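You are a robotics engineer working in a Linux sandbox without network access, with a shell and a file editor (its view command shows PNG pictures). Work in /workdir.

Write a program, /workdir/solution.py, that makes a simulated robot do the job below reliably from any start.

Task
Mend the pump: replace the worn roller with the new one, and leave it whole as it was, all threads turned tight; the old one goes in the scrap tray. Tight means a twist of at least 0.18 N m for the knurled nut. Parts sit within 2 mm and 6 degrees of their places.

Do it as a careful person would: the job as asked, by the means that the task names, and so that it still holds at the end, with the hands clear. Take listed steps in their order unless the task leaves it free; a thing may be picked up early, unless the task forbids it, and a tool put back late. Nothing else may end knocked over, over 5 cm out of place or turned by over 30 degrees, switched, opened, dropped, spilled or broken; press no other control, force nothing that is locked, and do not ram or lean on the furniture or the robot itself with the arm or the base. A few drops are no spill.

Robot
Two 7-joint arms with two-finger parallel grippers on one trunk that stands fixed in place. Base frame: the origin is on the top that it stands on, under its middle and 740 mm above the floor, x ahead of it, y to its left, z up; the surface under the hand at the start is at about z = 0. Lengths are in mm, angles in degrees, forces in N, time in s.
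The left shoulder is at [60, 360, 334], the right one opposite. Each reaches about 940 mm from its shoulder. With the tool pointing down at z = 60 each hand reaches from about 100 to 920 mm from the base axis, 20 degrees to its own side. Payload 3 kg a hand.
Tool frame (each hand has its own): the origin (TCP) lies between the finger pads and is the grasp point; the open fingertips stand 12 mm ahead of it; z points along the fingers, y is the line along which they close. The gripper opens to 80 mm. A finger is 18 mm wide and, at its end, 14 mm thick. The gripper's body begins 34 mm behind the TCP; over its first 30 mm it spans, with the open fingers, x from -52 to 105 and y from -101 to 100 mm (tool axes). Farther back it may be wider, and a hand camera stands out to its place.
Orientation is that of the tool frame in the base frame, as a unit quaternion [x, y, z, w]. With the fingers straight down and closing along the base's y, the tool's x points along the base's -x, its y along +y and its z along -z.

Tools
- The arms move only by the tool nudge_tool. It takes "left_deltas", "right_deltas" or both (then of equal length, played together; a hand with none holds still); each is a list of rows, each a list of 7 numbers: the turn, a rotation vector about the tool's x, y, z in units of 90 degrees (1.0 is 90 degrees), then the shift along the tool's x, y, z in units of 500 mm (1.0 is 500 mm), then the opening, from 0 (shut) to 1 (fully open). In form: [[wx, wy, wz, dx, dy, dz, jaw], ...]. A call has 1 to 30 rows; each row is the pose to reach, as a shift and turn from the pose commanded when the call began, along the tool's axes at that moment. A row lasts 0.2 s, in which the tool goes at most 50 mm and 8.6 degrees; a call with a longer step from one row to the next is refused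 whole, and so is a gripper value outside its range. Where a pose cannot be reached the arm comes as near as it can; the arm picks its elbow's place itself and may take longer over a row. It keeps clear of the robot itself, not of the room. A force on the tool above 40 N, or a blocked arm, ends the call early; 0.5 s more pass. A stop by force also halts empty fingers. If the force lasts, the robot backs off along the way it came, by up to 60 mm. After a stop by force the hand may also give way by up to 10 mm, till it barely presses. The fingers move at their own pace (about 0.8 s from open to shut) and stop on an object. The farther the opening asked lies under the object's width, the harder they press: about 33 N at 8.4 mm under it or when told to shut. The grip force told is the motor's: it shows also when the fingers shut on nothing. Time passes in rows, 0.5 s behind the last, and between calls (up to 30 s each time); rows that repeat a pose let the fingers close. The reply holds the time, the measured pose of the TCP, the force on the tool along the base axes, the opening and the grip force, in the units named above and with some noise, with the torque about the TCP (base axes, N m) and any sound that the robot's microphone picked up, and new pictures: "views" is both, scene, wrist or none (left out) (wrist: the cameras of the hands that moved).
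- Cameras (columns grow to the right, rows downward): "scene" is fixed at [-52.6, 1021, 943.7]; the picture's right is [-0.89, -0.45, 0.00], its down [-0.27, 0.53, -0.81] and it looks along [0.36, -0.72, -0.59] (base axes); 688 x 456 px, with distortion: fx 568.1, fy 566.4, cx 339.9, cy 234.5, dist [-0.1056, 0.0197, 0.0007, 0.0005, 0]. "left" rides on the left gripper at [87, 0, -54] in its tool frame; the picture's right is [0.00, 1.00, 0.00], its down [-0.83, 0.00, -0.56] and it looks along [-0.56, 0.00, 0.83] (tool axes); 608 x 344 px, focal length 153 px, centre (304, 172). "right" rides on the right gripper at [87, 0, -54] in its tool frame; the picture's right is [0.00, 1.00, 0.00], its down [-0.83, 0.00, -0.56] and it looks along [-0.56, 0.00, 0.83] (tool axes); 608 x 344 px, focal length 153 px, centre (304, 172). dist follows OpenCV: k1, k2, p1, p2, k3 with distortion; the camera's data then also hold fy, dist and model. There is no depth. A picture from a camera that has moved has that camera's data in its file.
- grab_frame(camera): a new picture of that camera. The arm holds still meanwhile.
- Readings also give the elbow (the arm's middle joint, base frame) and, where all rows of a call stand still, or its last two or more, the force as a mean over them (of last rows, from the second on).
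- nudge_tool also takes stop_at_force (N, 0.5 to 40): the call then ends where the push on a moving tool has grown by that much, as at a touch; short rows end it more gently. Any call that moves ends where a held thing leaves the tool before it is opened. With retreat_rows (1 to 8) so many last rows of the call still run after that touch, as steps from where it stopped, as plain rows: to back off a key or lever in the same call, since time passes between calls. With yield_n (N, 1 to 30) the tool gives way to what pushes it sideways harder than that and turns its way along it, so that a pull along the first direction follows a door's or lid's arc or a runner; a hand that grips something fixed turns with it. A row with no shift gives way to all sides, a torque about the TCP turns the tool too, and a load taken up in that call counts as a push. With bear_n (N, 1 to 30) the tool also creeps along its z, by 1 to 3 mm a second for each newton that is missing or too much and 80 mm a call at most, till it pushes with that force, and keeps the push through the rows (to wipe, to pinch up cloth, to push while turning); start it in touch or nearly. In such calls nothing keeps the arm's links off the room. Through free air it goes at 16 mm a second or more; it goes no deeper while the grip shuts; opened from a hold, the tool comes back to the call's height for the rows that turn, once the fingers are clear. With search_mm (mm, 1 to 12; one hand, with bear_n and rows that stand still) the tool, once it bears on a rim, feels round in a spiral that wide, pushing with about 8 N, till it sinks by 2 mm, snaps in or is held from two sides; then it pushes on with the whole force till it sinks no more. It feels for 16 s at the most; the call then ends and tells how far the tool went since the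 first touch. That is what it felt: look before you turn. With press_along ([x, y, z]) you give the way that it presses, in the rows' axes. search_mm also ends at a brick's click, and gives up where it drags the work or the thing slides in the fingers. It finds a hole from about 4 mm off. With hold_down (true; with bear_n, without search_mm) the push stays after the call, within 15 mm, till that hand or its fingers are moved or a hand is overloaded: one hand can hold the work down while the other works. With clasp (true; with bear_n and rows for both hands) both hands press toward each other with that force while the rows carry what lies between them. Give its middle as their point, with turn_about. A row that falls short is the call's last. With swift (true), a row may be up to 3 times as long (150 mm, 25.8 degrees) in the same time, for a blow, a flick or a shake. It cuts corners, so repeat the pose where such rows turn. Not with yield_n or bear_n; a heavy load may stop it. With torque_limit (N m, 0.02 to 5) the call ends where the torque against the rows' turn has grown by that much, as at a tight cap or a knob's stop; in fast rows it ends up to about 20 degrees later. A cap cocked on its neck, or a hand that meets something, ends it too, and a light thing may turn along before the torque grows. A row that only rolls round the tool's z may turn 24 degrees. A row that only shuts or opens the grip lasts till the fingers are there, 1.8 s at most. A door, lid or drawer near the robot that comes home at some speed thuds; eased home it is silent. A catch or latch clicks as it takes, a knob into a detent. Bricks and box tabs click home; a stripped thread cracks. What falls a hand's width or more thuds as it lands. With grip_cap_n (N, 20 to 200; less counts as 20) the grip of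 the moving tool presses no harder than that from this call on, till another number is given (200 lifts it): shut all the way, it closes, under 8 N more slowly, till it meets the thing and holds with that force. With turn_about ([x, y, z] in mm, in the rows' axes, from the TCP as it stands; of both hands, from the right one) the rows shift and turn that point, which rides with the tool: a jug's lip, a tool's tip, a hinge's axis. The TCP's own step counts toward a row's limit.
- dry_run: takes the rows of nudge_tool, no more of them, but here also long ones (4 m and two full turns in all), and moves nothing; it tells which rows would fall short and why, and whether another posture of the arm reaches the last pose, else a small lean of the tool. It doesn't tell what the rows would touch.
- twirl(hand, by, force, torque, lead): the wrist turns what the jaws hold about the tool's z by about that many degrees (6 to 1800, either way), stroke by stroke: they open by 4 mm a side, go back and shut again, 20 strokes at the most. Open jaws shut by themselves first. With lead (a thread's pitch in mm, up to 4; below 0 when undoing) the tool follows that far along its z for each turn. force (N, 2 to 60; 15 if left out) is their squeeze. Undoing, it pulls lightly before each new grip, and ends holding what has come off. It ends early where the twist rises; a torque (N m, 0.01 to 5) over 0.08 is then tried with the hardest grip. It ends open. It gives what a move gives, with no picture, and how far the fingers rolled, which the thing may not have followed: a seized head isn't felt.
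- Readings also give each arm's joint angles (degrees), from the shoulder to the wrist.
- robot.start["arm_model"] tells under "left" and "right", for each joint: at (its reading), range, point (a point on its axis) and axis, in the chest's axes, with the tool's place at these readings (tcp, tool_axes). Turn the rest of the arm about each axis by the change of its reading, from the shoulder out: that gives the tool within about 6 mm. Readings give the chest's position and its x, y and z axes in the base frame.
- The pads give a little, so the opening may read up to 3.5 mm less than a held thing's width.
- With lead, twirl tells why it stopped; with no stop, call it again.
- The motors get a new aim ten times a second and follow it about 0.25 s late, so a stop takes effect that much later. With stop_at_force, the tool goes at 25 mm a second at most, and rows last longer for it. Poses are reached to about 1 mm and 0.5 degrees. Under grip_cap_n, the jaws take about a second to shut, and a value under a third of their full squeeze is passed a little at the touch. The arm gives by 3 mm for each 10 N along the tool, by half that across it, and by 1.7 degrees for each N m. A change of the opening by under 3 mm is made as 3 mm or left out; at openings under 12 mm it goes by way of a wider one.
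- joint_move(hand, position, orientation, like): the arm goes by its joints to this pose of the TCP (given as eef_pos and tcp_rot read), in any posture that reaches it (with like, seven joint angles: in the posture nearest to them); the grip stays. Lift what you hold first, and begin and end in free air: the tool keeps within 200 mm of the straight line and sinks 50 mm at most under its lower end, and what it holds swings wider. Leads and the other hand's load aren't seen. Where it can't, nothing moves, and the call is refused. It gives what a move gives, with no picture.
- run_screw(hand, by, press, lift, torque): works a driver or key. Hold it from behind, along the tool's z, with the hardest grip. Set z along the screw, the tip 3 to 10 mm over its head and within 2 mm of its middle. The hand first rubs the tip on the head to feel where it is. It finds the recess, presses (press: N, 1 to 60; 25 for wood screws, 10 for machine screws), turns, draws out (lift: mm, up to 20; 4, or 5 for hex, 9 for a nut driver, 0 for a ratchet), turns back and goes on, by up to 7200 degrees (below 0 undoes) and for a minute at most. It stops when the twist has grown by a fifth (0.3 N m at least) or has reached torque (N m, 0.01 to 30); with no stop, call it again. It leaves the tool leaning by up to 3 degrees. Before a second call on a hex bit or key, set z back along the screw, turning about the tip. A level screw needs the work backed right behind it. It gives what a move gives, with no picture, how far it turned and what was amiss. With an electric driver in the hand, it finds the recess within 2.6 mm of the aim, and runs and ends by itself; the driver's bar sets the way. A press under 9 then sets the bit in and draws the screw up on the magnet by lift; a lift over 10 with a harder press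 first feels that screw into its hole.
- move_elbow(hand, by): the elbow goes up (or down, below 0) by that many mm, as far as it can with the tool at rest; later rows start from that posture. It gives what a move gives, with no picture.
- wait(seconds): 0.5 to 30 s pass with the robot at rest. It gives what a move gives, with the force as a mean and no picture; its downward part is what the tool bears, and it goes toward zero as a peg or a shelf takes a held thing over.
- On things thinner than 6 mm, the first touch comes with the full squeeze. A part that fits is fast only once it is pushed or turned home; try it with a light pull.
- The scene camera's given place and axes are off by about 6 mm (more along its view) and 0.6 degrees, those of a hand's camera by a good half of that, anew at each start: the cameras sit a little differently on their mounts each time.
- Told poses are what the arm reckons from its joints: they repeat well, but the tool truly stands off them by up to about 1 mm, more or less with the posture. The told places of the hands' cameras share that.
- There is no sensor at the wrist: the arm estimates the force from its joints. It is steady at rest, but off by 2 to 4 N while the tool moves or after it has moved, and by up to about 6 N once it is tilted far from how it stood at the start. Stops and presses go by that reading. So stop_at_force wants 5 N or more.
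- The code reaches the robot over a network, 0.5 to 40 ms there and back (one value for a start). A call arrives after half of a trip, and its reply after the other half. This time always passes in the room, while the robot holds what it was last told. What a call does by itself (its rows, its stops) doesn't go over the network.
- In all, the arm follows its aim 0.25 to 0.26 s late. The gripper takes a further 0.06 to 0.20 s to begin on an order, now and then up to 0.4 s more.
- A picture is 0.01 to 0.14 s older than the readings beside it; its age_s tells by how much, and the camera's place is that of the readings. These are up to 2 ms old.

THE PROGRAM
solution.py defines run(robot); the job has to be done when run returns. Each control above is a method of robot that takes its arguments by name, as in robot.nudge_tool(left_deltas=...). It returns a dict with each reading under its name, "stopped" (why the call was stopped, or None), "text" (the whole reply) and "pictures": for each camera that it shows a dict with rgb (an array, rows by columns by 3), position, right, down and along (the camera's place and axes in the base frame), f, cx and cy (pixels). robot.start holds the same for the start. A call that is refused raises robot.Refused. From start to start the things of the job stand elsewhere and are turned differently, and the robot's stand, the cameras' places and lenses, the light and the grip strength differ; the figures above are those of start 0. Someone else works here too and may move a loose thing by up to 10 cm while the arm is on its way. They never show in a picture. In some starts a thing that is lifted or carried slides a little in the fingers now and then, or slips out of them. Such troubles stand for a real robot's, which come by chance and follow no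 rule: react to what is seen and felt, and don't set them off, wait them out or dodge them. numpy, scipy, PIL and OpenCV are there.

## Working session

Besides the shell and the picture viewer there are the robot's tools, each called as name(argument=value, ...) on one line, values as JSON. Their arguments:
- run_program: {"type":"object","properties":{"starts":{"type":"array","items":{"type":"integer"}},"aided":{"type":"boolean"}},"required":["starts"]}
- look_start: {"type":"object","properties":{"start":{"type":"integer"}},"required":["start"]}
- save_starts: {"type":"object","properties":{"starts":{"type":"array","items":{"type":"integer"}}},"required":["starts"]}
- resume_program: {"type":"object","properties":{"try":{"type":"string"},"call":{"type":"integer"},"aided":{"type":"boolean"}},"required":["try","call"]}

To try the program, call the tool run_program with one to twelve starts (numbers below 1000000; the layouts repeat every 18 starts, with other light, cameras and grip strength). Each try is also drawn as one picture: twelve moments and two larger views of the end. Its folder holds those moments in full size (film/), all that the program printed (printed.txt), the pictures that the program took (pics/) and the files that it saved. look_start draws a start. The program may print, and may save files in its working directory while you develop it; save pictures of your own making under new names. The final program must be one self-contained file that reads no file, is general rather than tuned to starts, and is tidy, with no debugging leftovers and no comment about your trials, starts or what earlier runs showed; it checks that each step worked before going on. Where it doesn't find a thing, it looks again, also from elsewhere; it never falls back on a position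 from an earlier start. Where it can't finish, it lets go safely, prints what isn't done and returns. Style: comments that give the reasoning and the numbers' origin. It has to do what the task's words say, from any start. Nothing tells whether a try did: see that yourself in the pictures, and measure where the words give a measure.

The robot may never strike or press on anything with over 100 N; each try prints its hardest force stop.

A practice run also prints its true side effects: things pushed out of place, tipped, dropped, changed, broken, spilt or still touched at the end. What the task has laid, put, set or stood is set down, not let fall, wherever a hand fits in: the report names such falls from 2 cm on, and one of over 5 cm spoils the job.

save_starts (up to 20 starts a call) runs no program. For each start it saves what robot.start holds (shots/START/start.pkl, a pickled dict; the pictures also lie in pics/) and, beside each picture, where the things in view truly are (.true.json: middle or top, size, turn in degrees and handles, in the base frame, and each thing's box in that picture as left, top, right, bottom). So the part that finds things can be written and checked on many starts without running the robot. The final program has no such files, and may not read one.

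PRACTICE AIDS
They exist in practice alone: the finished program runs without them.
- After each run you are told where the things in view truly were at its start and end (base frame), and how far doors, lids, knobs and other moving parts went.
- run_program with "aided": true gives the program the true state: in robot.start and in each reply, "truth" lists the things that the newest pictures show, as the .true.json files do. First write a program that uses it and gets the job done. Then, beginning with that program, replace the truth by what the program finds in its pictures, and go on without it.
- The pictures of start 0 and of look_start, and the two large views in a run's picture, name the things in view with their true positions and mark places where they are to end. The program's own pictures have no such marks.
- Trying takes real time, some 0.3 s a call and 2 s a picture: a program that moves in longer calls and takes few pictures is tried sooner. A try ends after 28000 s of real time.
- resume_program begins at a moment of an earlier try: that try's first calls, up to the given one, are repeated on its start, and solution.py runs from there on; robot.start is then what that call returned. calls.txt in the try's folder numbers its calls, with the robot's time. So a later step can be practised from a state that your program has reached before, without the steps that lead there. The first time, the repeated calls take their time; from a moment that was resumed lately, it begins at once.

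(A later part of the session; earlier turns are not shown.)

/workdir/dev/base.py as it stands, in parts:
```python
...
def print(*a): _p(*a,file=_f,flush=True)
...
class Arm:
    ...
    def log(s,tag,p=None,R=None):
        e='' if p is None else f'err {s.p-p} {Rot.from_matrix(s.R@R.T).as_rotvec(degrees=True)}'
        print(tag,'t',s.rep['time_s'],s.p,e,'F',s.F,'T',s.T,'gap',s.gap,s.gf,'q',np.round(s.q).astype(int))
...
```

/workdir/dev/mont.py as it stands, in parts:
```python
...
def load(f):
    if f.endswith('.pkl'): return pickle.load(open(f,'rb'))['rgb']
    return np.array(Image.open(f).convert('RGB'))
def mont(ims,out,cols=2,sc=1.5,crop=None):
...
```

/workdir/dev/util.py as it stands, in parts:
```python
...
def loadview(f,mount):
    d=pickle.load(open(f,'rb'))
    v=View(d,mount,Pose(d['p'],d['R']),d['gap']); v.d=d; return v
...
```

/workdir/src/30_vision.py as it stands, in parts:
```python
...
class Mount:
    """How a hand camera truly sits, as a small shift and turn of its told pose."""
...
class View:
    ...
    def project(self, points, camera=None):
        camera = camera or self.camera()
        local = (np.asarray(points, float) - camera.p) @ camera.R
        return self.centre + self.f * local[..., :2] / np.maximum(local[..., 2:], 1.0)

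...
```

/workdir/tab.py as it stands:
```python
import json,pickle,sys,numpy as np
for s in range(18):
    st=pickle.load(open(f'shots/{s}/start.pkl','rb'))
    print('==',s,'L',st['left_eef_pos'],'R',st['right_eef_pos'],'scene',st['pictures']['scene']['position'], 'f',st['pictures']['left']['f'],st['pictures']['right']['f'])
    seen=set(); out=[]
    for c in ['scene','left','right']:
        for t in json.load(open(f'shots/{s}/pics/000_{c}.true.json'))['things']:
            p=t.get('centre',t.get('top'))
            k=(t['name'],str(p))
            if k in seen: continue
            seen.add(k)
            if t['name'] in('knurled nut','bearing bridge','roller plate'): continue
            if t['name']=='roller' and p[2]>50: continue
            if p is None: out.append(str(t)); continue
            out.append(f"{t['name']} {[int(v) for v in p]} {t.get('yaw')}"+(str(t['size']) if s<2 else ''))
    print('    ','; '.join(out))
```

```bash
cd /workdir; cat dev/base.py dev/util.py dev/dims.py dev/mont.py; cat solution.py | tail -80
```

```text
import numpy as np, cv2, pickle, time
from scipy.spatial.transform import Rotation as Rot
np.set_printoptions(suppress=True,precision=2,linewidth=200)
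_f=open('log.txt','w'); _p=print
def print(*a): _p(*a,file=_f,flush=True)
DOWN=np.diag([-1.,1.,-1.]); Z=np.array([0,0,1.])
def rz(d): return Rot.from_euler('z',d,degrees=True).as_matrix()
def ry(d): return Rot.from_euler('y',d,degrees=True).as_matrix()
def rx(d): return Rot.from_euler('x',d,degrees=True).as_matrix()
def ori(yaw,pitch=0): return rz(yaw)@DOWN@ry(pitch)
def wrap(a): return (a+180)%360-180
class Arm:
    def __init__(s,robot,side):
        s.r=robot; s.side=side; s.sg=1 if side=='left' else -1; s.take(robot.start); s.sync(); s.jaw=0 if s.gf>5 else s.gap
    def take(s,rep):
        s.rep=rep
        s.p=np.array(rep[s.side+'_eef_pos'],float); s.R=Rot.from_quat(rep[s.side+'_tcp_rot']).as_matrix()
        s.F=np.array(rep[s.side+'_ft_force']); s.T=np.array(rep[s.side+'_torque']); s.gap=rep[s.side+'_finger_gap']; s.gf=rep[s.side+'_grasp_force']; s.q=rep[s.side+'_joint angles']
        return rep
    def az(s,p): return np.degrees(np.arctan2(p[1]-360*s.sg,p[0]-60))
    def sync(s):
        s.cp=s.p.copy(); s.cR=s.R.copy()
        y=np.degrees(np.arctan2(-s.R[0,1],s.R[1,1])); g=s.az(s.p)+s.sg*s.q[6]
        s.yaw=g+wrap(y-g); M=ori(s.yaw).T@s.R; s.pitch=np.degrees(np.arctan2(M[0,2],M[2,2]))
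    def go(s,p=None,yaw=None,pitch=None,jaw=None,step=45.,hold=1,**kw):
        p=s.cp if p is None else np.array(p,float); yaw=s.yaw if yaw is None else yaw; pitch=0 if pitch is None else pitch
        if jaw is not None: s.jaw=jaw
        p0,y0,t0=s.cp.copy(),s.yaw,s.pitch
        n=max(1,int(np.ceil(max(np.linalg.norm(p-p0)/step,np.hypot(yaw-y0,pitch-t0)/7.5))))
        ps=[(p0+(p-p0)*k/n,ori(y0+(yaw-y0)*k/n,t0+(pitch-t0)*k/n)) for k in range(1,n+1)]
        ps+=[ps[-1]]*hold
        for i in range(0,len(ps),20):
            ch=ps[i:i+20]
            rows=[[float(v) for v in (*(Rot.from_matrix(s.cR.T@R).as_rotvec(degrees=True)/90),*(s.cR.T@(q-s.cp)/500),min(s.jaw/80,1))] for q,R in ch]
            rep=s.take(s.r.nudge_tool(**{s.side+'_deltas':rows},views='none',**kw))
            s.cp,s.cR=ch[-1]
            if rep['stopped']: break
        s.yaw,s.pitch=yaw,pitch
        s.log('go',p,ori(yaw,pitch))
        if rep['stopped'] or 'out of reach' in rep['text'] or 'bear_n' in kw: s.extra(); s.sync()
        elif hold and np.linalg.norm(s.p-s.cp)>.6 and np.linalg.norm(s.F)<4: s.sync()
        return rep
    def log(s,tag,p=None,R=None):
        e='' if p is None else f'err {s.p-p} {Rot.from_matrix(s.R@R.T).as_rotvec(degrees=True)}'
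        print(tag,'t',s.rep['time_s'],s.p,e,'F',s.F,'T',s.T,'gap',s.gap,s.gf,'q',np.round(s.q).astype(int))
    def snap(s,name=None):
        rep=s.r.grab_frame(camera=s.side)
        pic=dict(rep['pictures'][s.side]); pic['p']=s.p; pic['R']=s.R; pic['gap']=s.gap; pic['truth']=rep.get('truth'); pic['side']=s.side
        if name: pickle.dump(pic,open(name+'.pkl','wb'))
        return pic
    def call(s,name,**kw):
        rep=s.take(getattr(s.r,name)(**kw)); s.log(name); s.extra(); s.sync()
        return rep
    def extra(s):
        print('   >>',' | '.join(l for l in s.rep['text'].split('\n') if not l.startswith(('left_','right_','chest','time_s'))))
def tr(pic,names=None):
    for t in pic['truth']:
        if names is None or t['name'] in names: print('     T',t['name'],t.get('centre'),t.get('yaw'),t.get('tilt'),t.get('foot_top_z'))
import sys,glob,pickle,json,os
sys.path.insert(0,'/workdir/dev')
from mont import mont
for f in sorted(glob.glob('/workdir/src/*.py')): exec(compile(open(f).read(),f,'exec'))
np.set_printoptions(suppress=True,precision=2,linewidth=200)
def loadview(f,mount):
    d=pickle.load(open(f,'rb'))
    v=View(d,mount,Pose(d['p'],d['R']),d['gap']); v.d=d; return v
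def draw(view,items,sc=4,pad=12,box=None,others=(),reach=0):
    """items: (shape,pose)"""
    pts=[]
    for sh,po in items:
        r=outline(view,sh,po,[o for o in list(items)+list(others) if o[0] is not sh or o[1] is not po])
        if len(r): pts.append(view.project(po(r[:,:3])))
    P=np.vstack(pts) if pts else np.array([[0,0],[607,343]])
    if box is None:
        x0,y0=np.maximum(P.min(0)-pad,0).astype(int); x1,y1=np.minimum(P.max(0)+pad,[608,344]).astype(int)
    else: x0,y0,x1,y1=box
    im=cv2.resize(np.ascontiguousarray(view.d['rgb'][y0:y1,x0:x1]),None,fx=sc,fy=sc,interpolation=cv2.INTER_CUBIC)
    for p in (P-[x0,y0]+.5)*sc-.5 if pts else []:
        cv2.circle(im,(int(p[0]*16),int(p[1]*16)),16,(0,255,255),-1,cv2.LINE_AA,4)
    return im
from util import *
D=dict(deck=70,dx=100,dy=70,rot_r=36,rot_z=76,arc_o=49,arc_i=43,arc_z=92,hose_x=38.5,hose_z=85,hose_r=3.8,post_r=7,post_z=109,stud_r=3,pin_r=3,pin_z=106,pinR=24,roll_r=10.5,roll_z=102,
  pl_r=8,pl_z=108,pl_h=3.4,stub_r=8,stub_z=127,br_z=117,br_w=15,br_l=78,br_c=13,bush_r=14,bush_z=133,bush_i=8.5,br_h=3.4,nut_r=13,nut_z=135,nut_z0=122,nut_b=3.2,sx=66)
def parts(d,stage):
    class O: pass
    o=O(); o.__dict__.update(d); N={}
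    N['deck']=box(-o.dx,o.dx,-o.dy,o.dy,4,o.deck,3,ANY,spacing=5,foot=False)
    N['rotor']=cylinder(0,0,o.rot_r,o.deck,o.rot_z,ANY,spacing=3,foot=False)
    N['arc']=Mark(0,0,o.arc_o,o.arc_z,BLUE,arc=(3,177),spacing=3)
    N['arci']=Mark(0,0,o.arc_i,o.arc_z,BLUE,arc=(3,177),spacing=3,inward=True)
    pins=[(o.pinR*np.cos(a),o.pinR*np.sin(a)) for a in np.radians([-90,30,150])]
    for s in (1,-1):
        N[f'hose{s}']=Hose([(s*o.hose_x,y,o.hose_z) for y in np.linspace(-45,0,16)],o.hose_r,YELLOW)
        N[f'post{s}']=cylinder(s*o.sx,0,o.post_r,o.deck,o.post_z,ANY,foot=False)
        N[f'stud{s}']=cylinder(s*o.sx,0,o.stud_r,o.post_z,127,ANY,foot=False)
    for i in (1,2): N[f'roll{i}']=cylinder(*pins[i],o.roll_r,o.rot_z,o.roll_z,ANY,foot=False,crease=True)
    if stage==0: N['pin']=cylinder(*pins[0],o.pin_r,o.rot_z,o.pin_z,ANY,foot=False)
    if stage>=1: N['worn']=cylinder(*pins[0],o.roll_r,o.rot_z,o.roll_z,RED,foot=False)
    if stage>=2:
        N['plate']=Prism(pins,o.pl_r,102,o.pl_z,RED); N['stub']=cylinder(0,0,o.stub_r,o.pl_z,o.stub_z,RED)
        for i in range(3): N[f'ph{i}']=Mark(*pins[i],o.pl_h,o.pl_z,RED,inward=True)
    if stage>=3:
        N['bridge']=box(-o.br_l,o.br_l,-o.br_w,o.br_w,109,o.br_z,o.br_c,ANY,spacing=3)
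        N['bush']=cylinder(0,0,o.bush_r,o.br_z,o.bush_z,YELLOW); N['bushi']=Mark(0,0,o.bush_i,o.bush_z,YELLOW,inward=True)
    if stage>=4:
        for s in (1,-1):
            N[f'nut{s}']=cylinder(s*o.sx,0,o.nut_r,o.nut_z0,o.nut_z,DARK); N[f'nutb{s}']=Mark(s*o.sx,0,o.nut_b,o.nut_z,DARK)
    return N
if __name__=='__main__':
    m=Mount(); V=[]
    for st,t in enumerate(['bare','noplate','nobridge','nonut']):
        for f in sorted(glob.glob(f'/workdir/runs/007_start3/{t}_*.pkl')): V.append((loadview(f,m),st))
    pose=Pose.level(298,104,0,-87)
    sh=list(parts(D,3).values()); pose,q=fit([v for v,s in V if s==3],sh,pose,mount=m,reaches=(8,6,4,3,2,2)); m.known=True
    print(pose.p,pose.yaw,q,m.error)
    mont([draw(V[i][0],[(list(parts(D,V[i][1]).values()),pose)],sc=3.2,box=(180,70,430,260)) for i in (3,4,1,13,18,19)],'/workdir/pics/m.png',2,1)
import sys,pickle,numpy as np,cv2
from PIL import Image
def load(f):
    if f.endswith('.pkl'): return pickle.load(open(f,'rb'))['rgb']
    return np.array(Image.open(f).convert('RGB'))
def mont(ims,out,cols=2,sc=1.5,crop=None):
    o=[]
    for i in ims:
        if isinstance(i,str): i=load(i)
        if crop: i=i[crop[1]:crop[3],crop[0]:crop[2]]
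        o.append(cv2.resize(i,None,fx=sc,fy=sc,interpolation=cv2.INTER_CUBIC))
    h=max(i.shape[0] for i in o); w=max(i.shape[1] for i in o)
    rows=(len(o)+cols-1)//cols
    M=np.zeros((rows*h,cols*w,3),np.uint8)
    for k,i in enumerate(o): M[k//cols*h:k//cols*h+i.shape[0],k%cols*w:k%cols*w+i.shape[1]]=i
    Image.fromarray(M).save(out)
if __name__=='__main__':
    out,cols,sc,crop=sys.argv[1],int(sys.argv[2]),float(sys.argv[3]),sys.argv[4]
    mont(sys.argv[5:],out,cols,sc,None if crop=='-' else [int(v) for v in crop.split(',')])
def wrap(a): return (a+180)%360-180
class Arm:
    def __init__(s,robot,side):
        s.r=robot; s.side=side; s.sg=1 if side=='left' else -1; s.take(robot.start); s.sync(); s.jaw=0 if s.gf>5 else s.gap
    def take(s,rep):
        s.rep=rep
        s.p=np.array(rep[s.side+'_eef_pos'],float); s.R=Rot.from_quat(rep[s.side+'_tcp_rot']).as_matrix()
        s.F=np.array(rep[s.side+'_ft_force']); s.T=np.array(rep[s.side+'_torque']); s.gap=rep[s.side+'_finger_gap']; s.gf=rep[s.side+'_grasp_force']; s.q=rep[s.side+'_joint angles']
        return rep
    def az(s,p): return np.degrees(np.arctan2(p[1]-360*s.sg,p[0]-60))
    def sync(s):
        s.cp=s.p.copy(); s.cR=s.R.copy()
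        y=np.degrees(np.arctan2(-s.R[0,1],s.R[1,1])); g=s.az(s.p)+s.sg*s.q[6]
        s.yaw=g+wrap(y-g); M=ori(s.yaw).T@s.R; s.pitch=np.degrees(np.arctan2(M[0,2],M[2,2]))
    def go(s,p=None,yaw=None,pitch=None,jaw=None,step=45.,hold=1,**kw):
        p=s.cp if p is None else np.array(p,float); yaw=s.yaw if yaw is None else yaw; pitch=0 if pitch is None else pitch
        if jaw is not None: s.jaw=jaw
        p0,y0,t0=s.cp.copy(),s.yaw,s.pitch
        n=max(1,int(np.ceil(max(np.linalg.norm(p-p0)/step,np.hypot(yaw-y0,pitch-t0)/7.5))))
        ps=[(p0+(p-p0)*k/n,ori(y0+(yaw-y0)*k/n,t0+(pitch-t0)*k/n)) for k in range(1,n+1)]
        ps+=[ps[-1]]*hold
        for i in range(0,len(ps),20):
            ch=ps[i:i+20]
            rows=[[float(v) for v in (*(Rot.from_matrix(s.cR.T@R).as_rotvec(degrees=True)/90),*(s.cR.T@(q-s.cp)/500),min(s.jaw/80,1))] for q,R in ch]
            rep=s.take(s.r.nudge_tool(**{s.side+'_deltas':rows},views='none',**kw))
            s.cp,s.cR=ch[-1]
            if rep['stopped']: break
        s.yaw,s.pitch=yaw,pitch
        s.log('go',p,ori(yaw,pitch))
        if rep['stopped'] or 'out of reach' in rep['text'] or 'bear_n' in kw: s.extra(); s.sync()
        elif hold and np.linalg.norm(s.p-s.cp)>.6 and np.linalg.norm(s.F)<4: s.sync()
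        return rep
    def log(s,tag,p=None,R=None):
        e='' if p is None else f'err {s.p-p} {Rot.from_matrix(s.R@R.T).as_rotvec(degrees=True)}'
        print(tag,'t',s.rep['time_s'],s.p,e,'F',s.F,'T',s.T,'gap',s.gap,s.gf,'q',np.round(s.q).astype(int))
    def snap(s,name=None):
        rep=s.r.grab_frame(camera=s.side)
        pic=dict(rep['pictures'][s.side]); pic['p']=s.p; pic['R']=s.R; pic['gap']=s.gap; pic['truth']=rep.get('truth'); pic['side']=s.side
        if name: pickle.dump(pic,open(name+'.pkl','wb'))
        return pic
    def call(s,name,**kw):
        rep=s.take(getattr(s.r,name)(**kw)); s.log(name); s.extra(); s.sync()
        return rep
    def extra(s):
        print('   >>',' | '.join(l for l in s.rep['text'].split('\n') if not l.startswith(('left_','right_','chest','time_s'))))
def tr(pic,names=None):
    for t in pic['truth']:
        if names is None or t['name'] in names: print('     T',t['name'],t.get('centre'),t.get('yaw'),t.get('tilt'),t.get('foot_top_z'))
def run(robot):
    A={s:Arm(robot,s) for s in ('left','right')}
    T={}
    def note(pic):
        for t in pic['truth']:
            if 'centre' not in t: continue
            n=t['name']
            if n=='roller' and t['centre'][2]>50: continue
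            T[n]=t
    for s,a in A.items():
        a.go([*a.cp[:2],max(a.cp[2],380)],hold=0)
    order=['left','right'] if A['right'].p[1]<-50 else ['right','left']
    for s in ['right','left'] if A['left'].p[1]>150 else ['left','right']:
        a=A[s]; a.go([340,190*a.sg,300],0,34)
    for s,a in A.items(): note(a.snap('survey_'+s))
    for s,a in A.items(): a.go([250,720*a.sg,420],45*a.sg)
    c=np.array([*T['media pump']['centre'][:2],0]); py=T['media pump']['yaw']
    d={s:np.hypot(c[0]-60,c[1]-360*a.sg) for s,a in A.items()}
    s=max(d,key=lambda s:min(d[s]-250,800-d[s])); a=A[s]
    mid=a.az(c)-45*a.sg
    y0=py+90
    a.go([330,200*a.sg,330],mid/2,hold=0)
    a.go(c+Z*260,y0); a.snap('cal0')
    for k,dy in enumerate((0,60,120,180)):
        a.go(c+Z*170,y0-a.sg*dy); note(a.snap(f'cal{k+1}'))
    for n,tag in (('roller','roller'),('scrap tray','tray')):
        if n not in T: continue
        p=np.array([*T[n]['centre'][:2],0])
        dd=np.hypot(p[0]-60,p[1]-360*a.sg)
        if dd<300 or dd>780: continue
        a.go(p+Z*175,a.az(p)-20*a.sg); a.snap(tag)
    pickle.dump(T,open('T.pkl','wb'))
```

```bash
cd /workdir; python3 tab.py; python3 -c "
import pickle,numpy as np
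np.set_printoptions(suppress=True,precision=2)
d=pickle.load(open('dev/dims.pkl','rb')); print(type(d)); print(d if not isinstance(d,tuple) else d[0])
" | head -40; ls runs; python3 dev/mont.py pics/m.png 2 1.3 - runs/009_start{1,7,14,16}/survey_{left,right}.pkl
```

```text
== 0 L [438.3, 472.8, 362.0] R [597.9, -94.7, 345.5] scene [ -52.6 1021.   943.7] f 152.7 152.7
     media pump [278, 132, 65] -38.0[200.0, 140.0, 129.0]; roller [348, -120, 13] -138.0[21.0, 21.0, 26.0]; leaflet [610, -41, 133] -109.0[420.0, 193.0, 265.0]
== 1 L [398.8, 554.1, 419.8] R [517.0, 45.3, 367.9] scene [-135.4  853.2  637.5] f 152.7 152.7
     media pump [274, 240, 65] -72.0[200.0, 140.0, 129.0]; roller [238, -125, 13] -54.0[21.0, 21.0, 26.0]; worn roller [251, 233, 89] -72.0[21.0, 21.0, 26.0]; scrap tray [366, -33, 4] -6.0[110.0, 80.0]; leaflet [557, 266, 133] -77.0[420.0, 193.0, 265.0]; scrap tray [366, -33, 15] -6.0[120.0, 90.0, 30.0]
== 2 L [365.9, 509.3, 327.7] R [483.5, 31.0, 368.9] scene [ 156.4 -663.5  561.9] f 152.7 152.7
     media pump [220, 139, 65] -47.0; roller [336, -82, 13] -139.0; worn roller [203, 123, 89] -47.0; scrap tray [206, -158, 4] -60.0; leaflet [508, 152, 133] -78.0
== 3 L [487.1, 339.5, 395.6] R [606.6, -125.3, 419.0] scene [  5.4  55.9 980.9] f 152.7 152.7
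     media pump [298, 104, 65] -87.0; roller [261, -236, 13] 52.0; worn roller [274, 103, 89] -87.0; scrap tray [355, -183, 4] -80.0; leaflet [624, -57, 133] -83.0
== 4 L [463.9, 480.6, 318.2] R [555.4, 73.3, 340.1] scene [ 66.6 898.1 646.5] f 152.7 152.7
     media pump [340, 327, 65] -58.0; roller [348, -77, 13] -86.0; worn roller [320, 314, 89] -58.0; scrap tray [149, -32, 4] 91.0; leaflet [602, 127, 133] -94.0
== 5 L [408.3, 380.4, 382.9] R [656.0, -118.1, 335.6] scene [-44.4 640.3 721.3] f 152.7 152.7
     media pump [379, 148, 65] -76.0; roller [381, -20, 13] 64.0; worn roller [356, 142, 89] -76.0; scrap tray [260, -197, 4] -145.0; leaflet [636, -9, 133] -92.0
== 6 L [468.5, 489.0, 318.2] R [580.2, 74.3, 359.5] scene [-413.9 -435.6 1000.5] f 152.7 152.7
     media pump [283, 170, 65] -32.0; roller [265, 6, 13] 132.0; worn roller [270, 149, 89] -32.0; scrap tray [325, -133, 4] 173.0; leaflet [565, 182, 133] -102.0
== 7 L [516.5, 366.1, 356.4] R [567.1, -114.7, 377.4] scene [ -24.2 -292.1  916.2] f 152.7 152.7
     media pump [209, 55, 65] -94.0; roller [439, 191, 13] 145.0; worn roller [185, 56, 89] -94.0; scrap tray [379, -40, 4] -34.0; leaflet [610, 147, 133] -90.0; scrap tray [379, -40, 15] -34.0
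== 8 L [595.2, 264.9, 379.7] R [546.2, -248.4, 355.8] scene [  90.9   43.6 1031. ] f 152.7 152.7
     media pump [357, 19, 65] -76.0; roller [215, -4, 13] 109.0; worn roller [333, 14, 89] -76.0; scrap tray [350, -240, 4] -90.0; leaflet [605, -32, 133] -92.0; scrap tray [350, -240, 15] -90.0
== 9 L [596.5, 108.2, 320.1] R [418.6, -366.2, 420.4] scene [-141.9  737.1  344.1] f 152.7 152.7
     media pump [157, -69, 65] -105.0; roller [403, 99, 13] 162.0; worn roller [134, -63, 89] -105.0; scrap tray [393, 2, 4] 154.0; leaflet [603, 130, 133] -89.0; scrap tray [393, 2, 15] 154.0
== 10 L [415.0, 500.1, 409.2] R [543.2, 35.9, 387.5] scene [ -62.5 -345.   716. ] f 152.7 152.7
     media pump [336, 194, 65] -88.0; roller [184, 199, 13] 45.0; worn roller [312, 193, 89] -88.0; scrap tray [400, -40, 4] -90.0; leaflet [587, 185, 133] -86.0; scrap tray [400, -40, 15] -90.0
== 11 L [527.7, 309.5, 329.7] R [660.4, -172.2, 353.9] scene [   61.8 -1045.6   675.3] f 152.7 152.7
     media pump [255, 75, 65] -115.0; roller [253, -124, 13] -140.0; scrap tray [400, -190, 4] -90.0; leaflet [567, 119, 133] -70.0; scrap tray [400, -190, 15] -90.0
== 12 L [578.7, 242.3, 318.3] R [659.6, -184.7, 388.7] scene [268.3 808.  414.4] f 152.7 152.7
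     media pump [299, 28, 65] -108.0; worn roller [276, 36, 89] -108.0; leaflet [578, 15, 133] -100.0
== 13 L [487.4, 462.4, 315.3] R [577.5, -98.4, 321.1] scene [  -9.1  239.3 1017.8] f 152.7 152.7
     media pump [307, 122, 65] -97.0; roller [174, 0, 13] 176.0; worn roller [283, 125, 89] -97.0; scrap tray [228, -158, 4] 130.0; leaflet [577, 10, 133] -90.0
== 14 L [396.9, 513.3, 317.3] R [534.4, 39.5, 345.9] scene [-53.8 733.6 763.3] f 152.7 152.7
     media pump [356, 342, 65] -74.0; roller [389, 4, 13] 85.0; worn roller [333, 335, 89] -74.0; scrap tray [269, 96, 4] 169.0; leaflet [620, 252, 133] -74.0; scrap tray [269, 96, 15] 169.0
== 15 L [386.0, 526.1, 399.8] R [484.9, 3.1, 332.1] scene [-143.3 -262.2  831. ] f 152.7 152.7
     media pump [276, 173, 65] -151.0; roller [154, 21, 13] 49.0; worn roller [265, 194, 89] -151.0; scrap tray [283, -124, 4] -13.0; leaflet [584, 181, 133] -101.0; scrap tray [283, -124, 15] -13.0
== 16 L [579.1, 170.6, 361.4] R [572.7, -360.0, 361.5] scene [  17.6  -30.7 1064.7] f 152.7 152.7
     media pump [280, -27, 65] -103.0; roller [154, -42, 13] -24.0; worn roller [257, -22, 89] -103.0; scrap tray [189, -272, 4] -179.0; leaflet [526, 17, 133] -85.0
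== 17 L [550.1, 405.7, 390.6] R [682.4, -152.5, 337.2] scene [ -69.2  115.9 1440.2] f 152.7 152.7
     media pump [193, 17, 65] -63.0; roller [278, -162, 13] 155.0; worn roller [172, 6, 89] -63.0; scrap tray [404, 90, 4] 128.0; leaflet [643, -2, 133] -84.0
<class 'tuple'>
{'deck': np.float64(64.47768638904772), 'dx': 100, 'dy': 70, 'rot_r': np.float64(35.39588748419215), 'rot_z': np.float64(76.15498523347422), 'arc_o': np.float64(49.86372112349551), 'arc_i': np.float64(42.33482379947346), 'arc_z': np.float64(86.85883533406277), 'hose_x': np.float64(39.616754285655816), 'hose_z': np.float64(83.13387509255959), 'hose_r': np.float64(3.6841685125752703), 'post_r': np.float64(6.911787086221197), 'post_z': np.float64(108.61647637395528), 'stud_r': np.float64(2.920748899693414), 'pin_r': np.float64(2.8260787567860803), 'pin_z': 106, 'pinR': np.float64(24.086828264903616), 'roll_r': np.float64(10.506500799945332), 'roll_z': 102, 'pl_r': np.float64(7.4939143109065585), 'pl_z': np.float64(106.57546780071917), 'pl_h': np.float64(2.9907379609902973), 'stub_r': np.float64(7.749870240031019), 'stub_z': np.float64(126.40196064938127), 'br_z': 117, 'br_w': np.float64(14.926410746408395), 'br_l': np.float64(77.91459476834557), 'br_c': np.float64(12.584540687786298), 'bush_r': np.float64(13.431237019285026), 'bush_z': 133, 'bush_i': np.float64(8.31806529920039), 'br_h': np.float64(3.4), 'nut_r': np.float64(12.547099827771385), 'nut_z': 135, 'nut_z0': np.float64(123.18327900091235), 'nut_b': np.float64(3.088153362799253), 'sx': 66, 'f': np.float64(-0.48559986041859754), 'cx': np.float64(0.07967721003416155), 'cy': np.float64(-0.1660073987830688)}
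002_start1
003_start3
004_start3
005_start3
006_start3
007_start3
008_start0
008_start1
008_start2
008_start4
008_start5
008_start6
008_start7
008_start8
008_start9
009_start1
009_start10
009_start11
009_start12
009_start14
009_start15
009_start16
009_start17
009_start2
009_start5
009_start7
009_start8
```

View /workdir/pics/m.png

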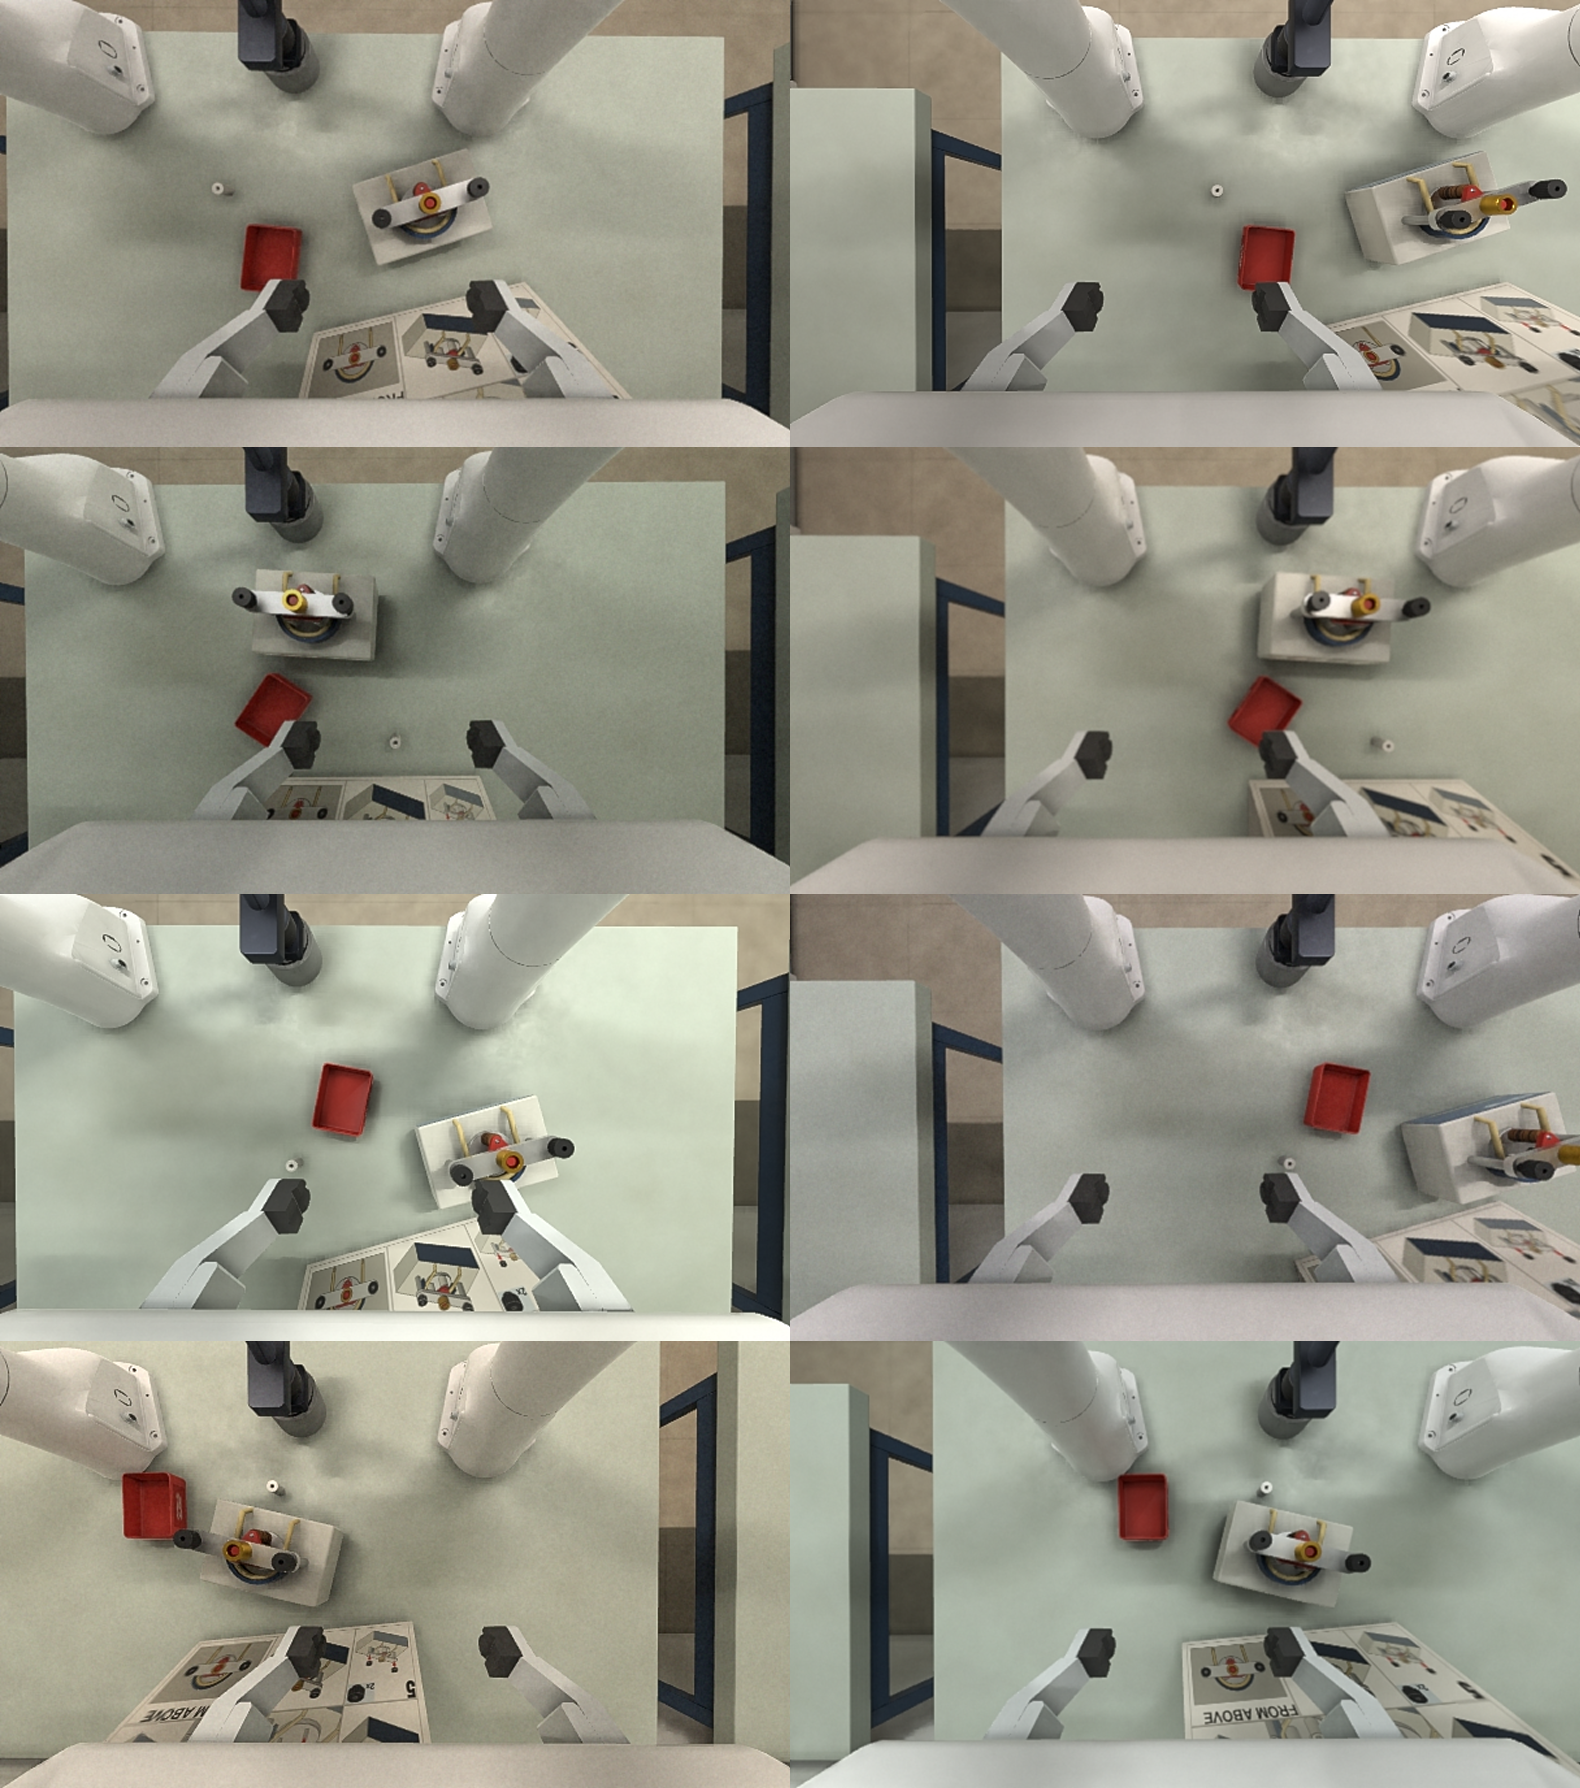

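```bash
cd /workdir; ls runs/007_start3/*.pkl | xargs -n1 basename | tr '\n' ' '; python3 dev/mont.py pics/m.png 4 1.7 190,90,420,300 runs/007_start3/{nut1,bridge,plate,worn}_{held,low,down,down2}.pkl
```

```text
bare_138.pkl bare_183.pkl bare_3.pkl bare_48.pkl bare_93.pkl barew_-20.pkl barew_3.pkl barew_30.pkl br0.pkl br1.pkl bridge_down.pkl bridge_down2.pkl bridge_held.pkl bridge_low.pkl nobridge_138.pkl nobridge_183.pkl nobridge_3.pkl nobridge_48.pkl nobridge_93.pkl nonut_138.pkl nonut_183.pkl nonut_3.pkl nonut_48.pkl nonut_93.pkl noplate_138.pkl noplate_183.pkl noplate_3.pkl noplate_48.pkl noplate_93.pkl nut0_down.pkl nut0_down2.pkl nut0_held.pkl nut0_low.pkl nut1_down.pkl nut1_down2.pkl nut1_held.pkl nut1_low.pkl pl0.pkl pl1.pkl plate_down.pkl plate_down2.pkl plate_held.pkl plate_low.pkl w0.pkl w1.pkl worn_down.pkl worn_down2.pkl worn_held.pkl worn_low.pkl 
```

View /workdir/pics/m.png

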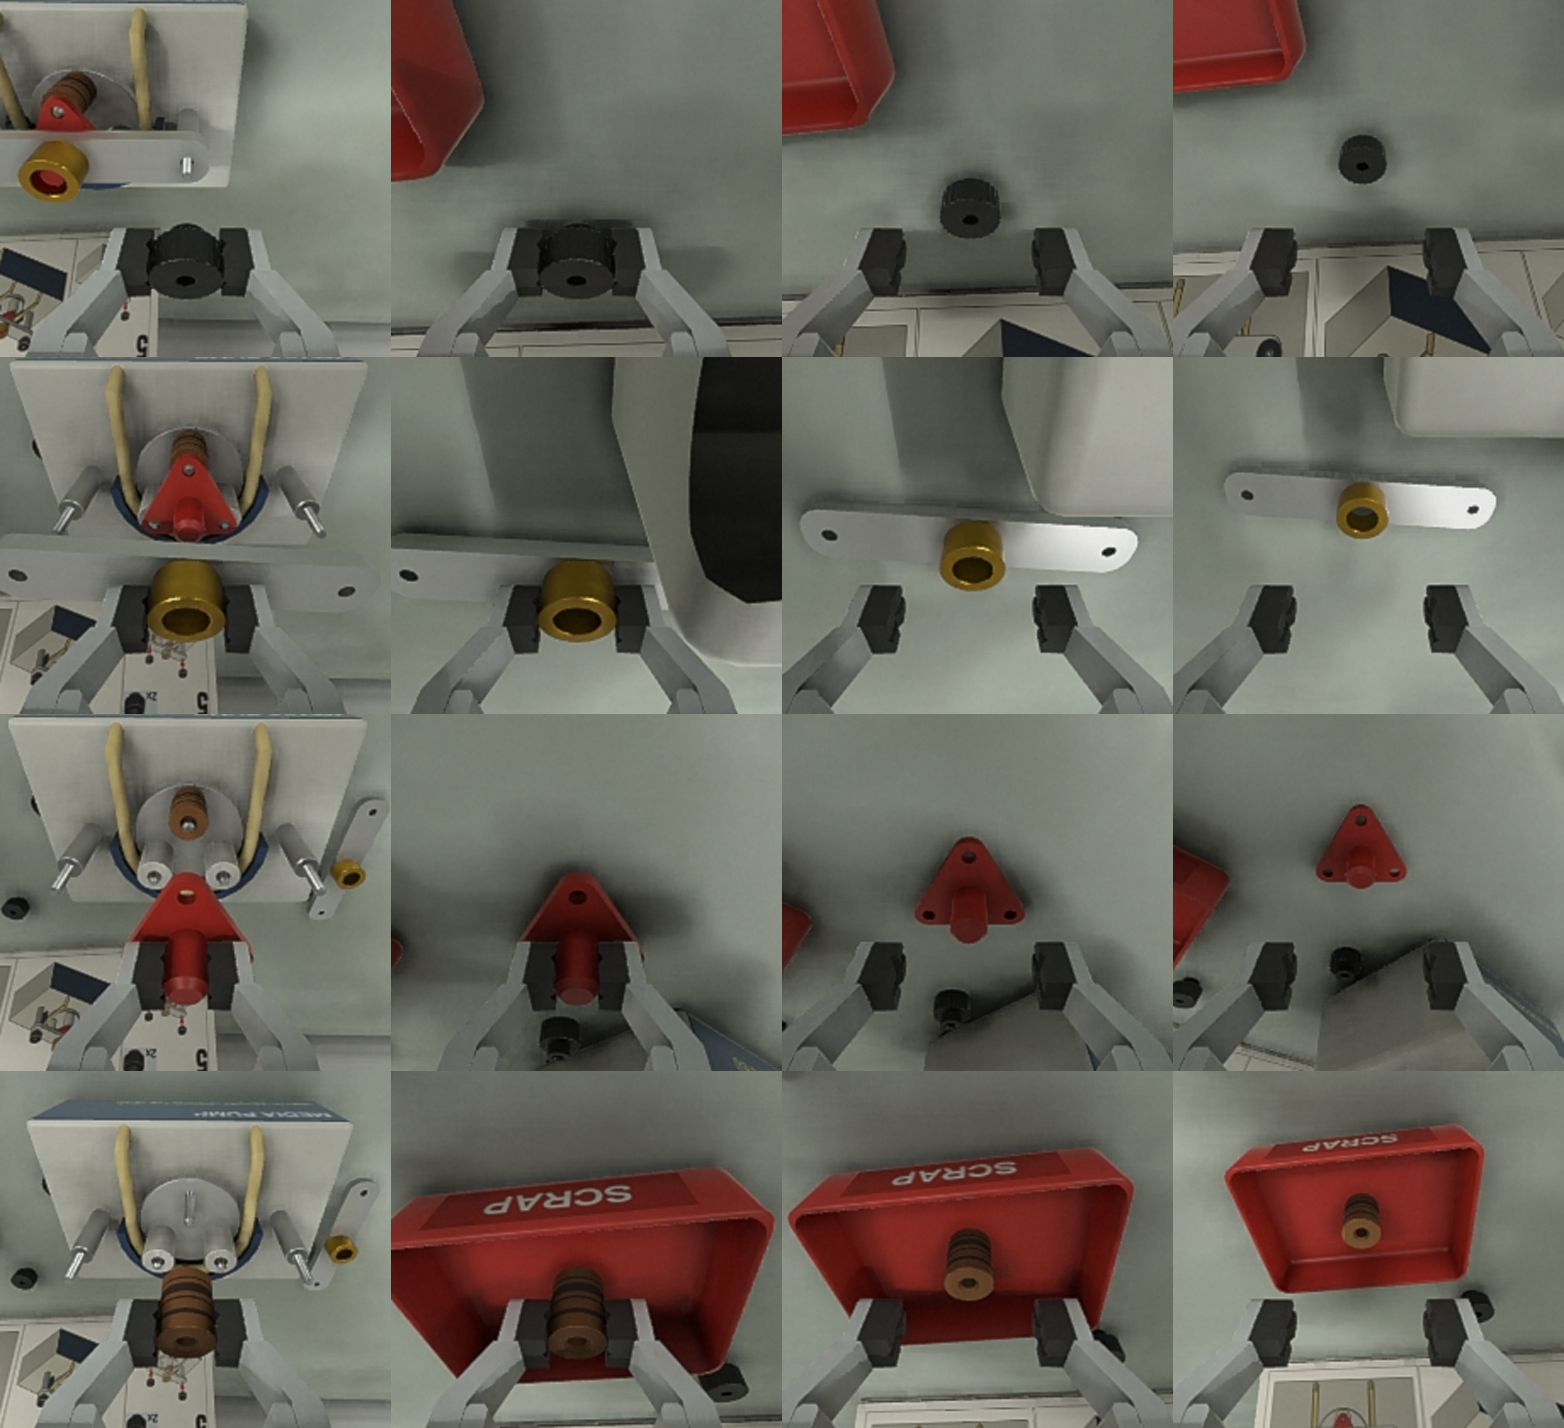

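```bash
cd /workdir; df -h . | tail -1; ls runs/009_start1 runs/009_start1/pics | head -50; head -5 runs/009_start1/calls.txt; grep -n "twirl" -A1 runs/007_start3/printed.txt | cut -c1-600 | head -20
cat > /tmp/t.py <<'E'
import sys; sys.path.insert(0,'/workdir/dev')
from util import *
ims=[]
for s in (1,7,14,16,5,11,12,17):
    v=loadview(f'/workdir/runs/009_start{s}/survey_left.pkl',Mount())
    rgb=cv2.GaussianBlur(v.rgb,(0,0),1.0)+4
    L=np.log(rgb)
    g=L[...,1]-(L[...,0]+L[...,2])/2; w=L[...,0]-L[...,2]
    P=v.project(np.array([[x,y,0] for x in range(120,420,10) for y in range(-300,300,10)])).astype(int)
    g0=np.median(g[P[:,1],P[:,0]]); w0=np.median(w[P[:,1],P[:,0]]); print(s,g0,w0,np.median(rgb[P[:,1],P[:,0]],0))
    ims.append(np.clip(np.dstack([128+(w-w0)*600,128+(g-g0)*2000,128-(w-w0)*600]),0,255).astype(np.uint8))
mont(ims,'/workdir/pics/m.png',2,1.1)
E
python3 /tmp/t.py
```

```text
/dev/vda        252G  1.8G   80G   3% /
runs/009_start1:
T.pkl
cal0.pkl
cal1.pkl
cal2.pkl
cal3.pkl
cal4.pkl
calls.txt
film
film.png
log.txt
pics
printed.txt
solution.py
survey_left.pkl
survey_right.pkl
tray.pkl

runs/009_start1/pics:
000_left.json
000_left.png
000_right.json
000_right.png
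000_scene.json
000_scene.png
006_left.json
006_left.png
007_right.json
007_right.png
014_right.json
014_right.png
016_right.json
016_right.png
018_right.json
018_right.png
021_right.json
021_right.png
023_right.json
023_right.png
026_right.json
026_right.png
1 0.7 s nudge_tool
2 1.5 s nudge_tool
3 3.6 s nudge_tool
4 6.1 s nudge_tool
5 6.1 s grab_frame
6:twirl t 82.4 [301.   37.5 133.7]  F [ 1.7  0.8 -1. ] T [ 0.    0.21 -0.04] gap 39.2 0.1 q [ -13   21   68  142  -37   36 -209]
7-   >> fingers rolled: -1011.0 | strokes: 7
8:twirl t 156.6 [301.1  37.6 135.3]  F [ 2.4 -0.2 -1.1] T [ 0.03  0.28 -0.05] gap 40.2 0.0 q [ -13   20   68  143  -37   34 -209]
9-   >> fingers rolled: -900.0 | strokes: 6
10:twirl t 188.0 [301.1  37.8 141.7]  F [ 1.2 -0.6 -2.1] T [0.04 0.19 0.09] gap 25.5 28.0 q [ -17   22   72  143  -39   36 -198]
11-   >> fingers rolled: -350.0 | strokes: 3 | stopped: it has come off its thread and is still held
--
30:twirl t 272.3 [294.9 170.1 133.5]  F [ 2.1  1.2 -1.1] T [-0.09  0.18  0.09] gap 40.2 0.1 q [   3   49   67  117  -58   55 -191]
31-   >> stops so far: 2, the hardest at 86 N | fingers rolled: -831.0 | strokes: 6
32:twirl t 334.5 [294.8 170.1 135.8]  F [ 0.8  1.4 -1.6] T [ 0.06 -0.07  0.11] gap 39.8 0.1 q [   6   45   64  118  -52   52 -194]
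33-   >> stops so far: 2, the hardest at 86 N | fingers rolled: -720.0 | strokes: 5
34:twirl t 392.7 [294.9 170.5 142.9]  F [ 1.   0.4 -3.4] T [ 0.15  0.14 -0.04] gap 24.8 28.8 q [   6   43   64  118  -50   52 -195]
35-   >> stops so far: 2, the hardest at 86 N | fingers rolled: -720.0 | strokes: 5 | stopped: it has come off its thread and is still held
1 0.053375006 0.118379116 [134.73 133.83 118.79]
7 0.07587242 0.09649658 [119.01 122.36 107.38]
14 0.07250047 0.06224513 [160.67 167.55 151.  ]
16 0.060612917 0.16853213 [147.44 145.   123.76]
5 0.06966925 0.09821534 [139.19 141.98 125.6 ]
11 0.05907893 0.033152103 [143.9  148.98 138.02]
12 0.053987026 0.14259434 [134.72 132.01 115.68]
17 0.042463064 0.15634847 [137.99 133.5  117.83]
```

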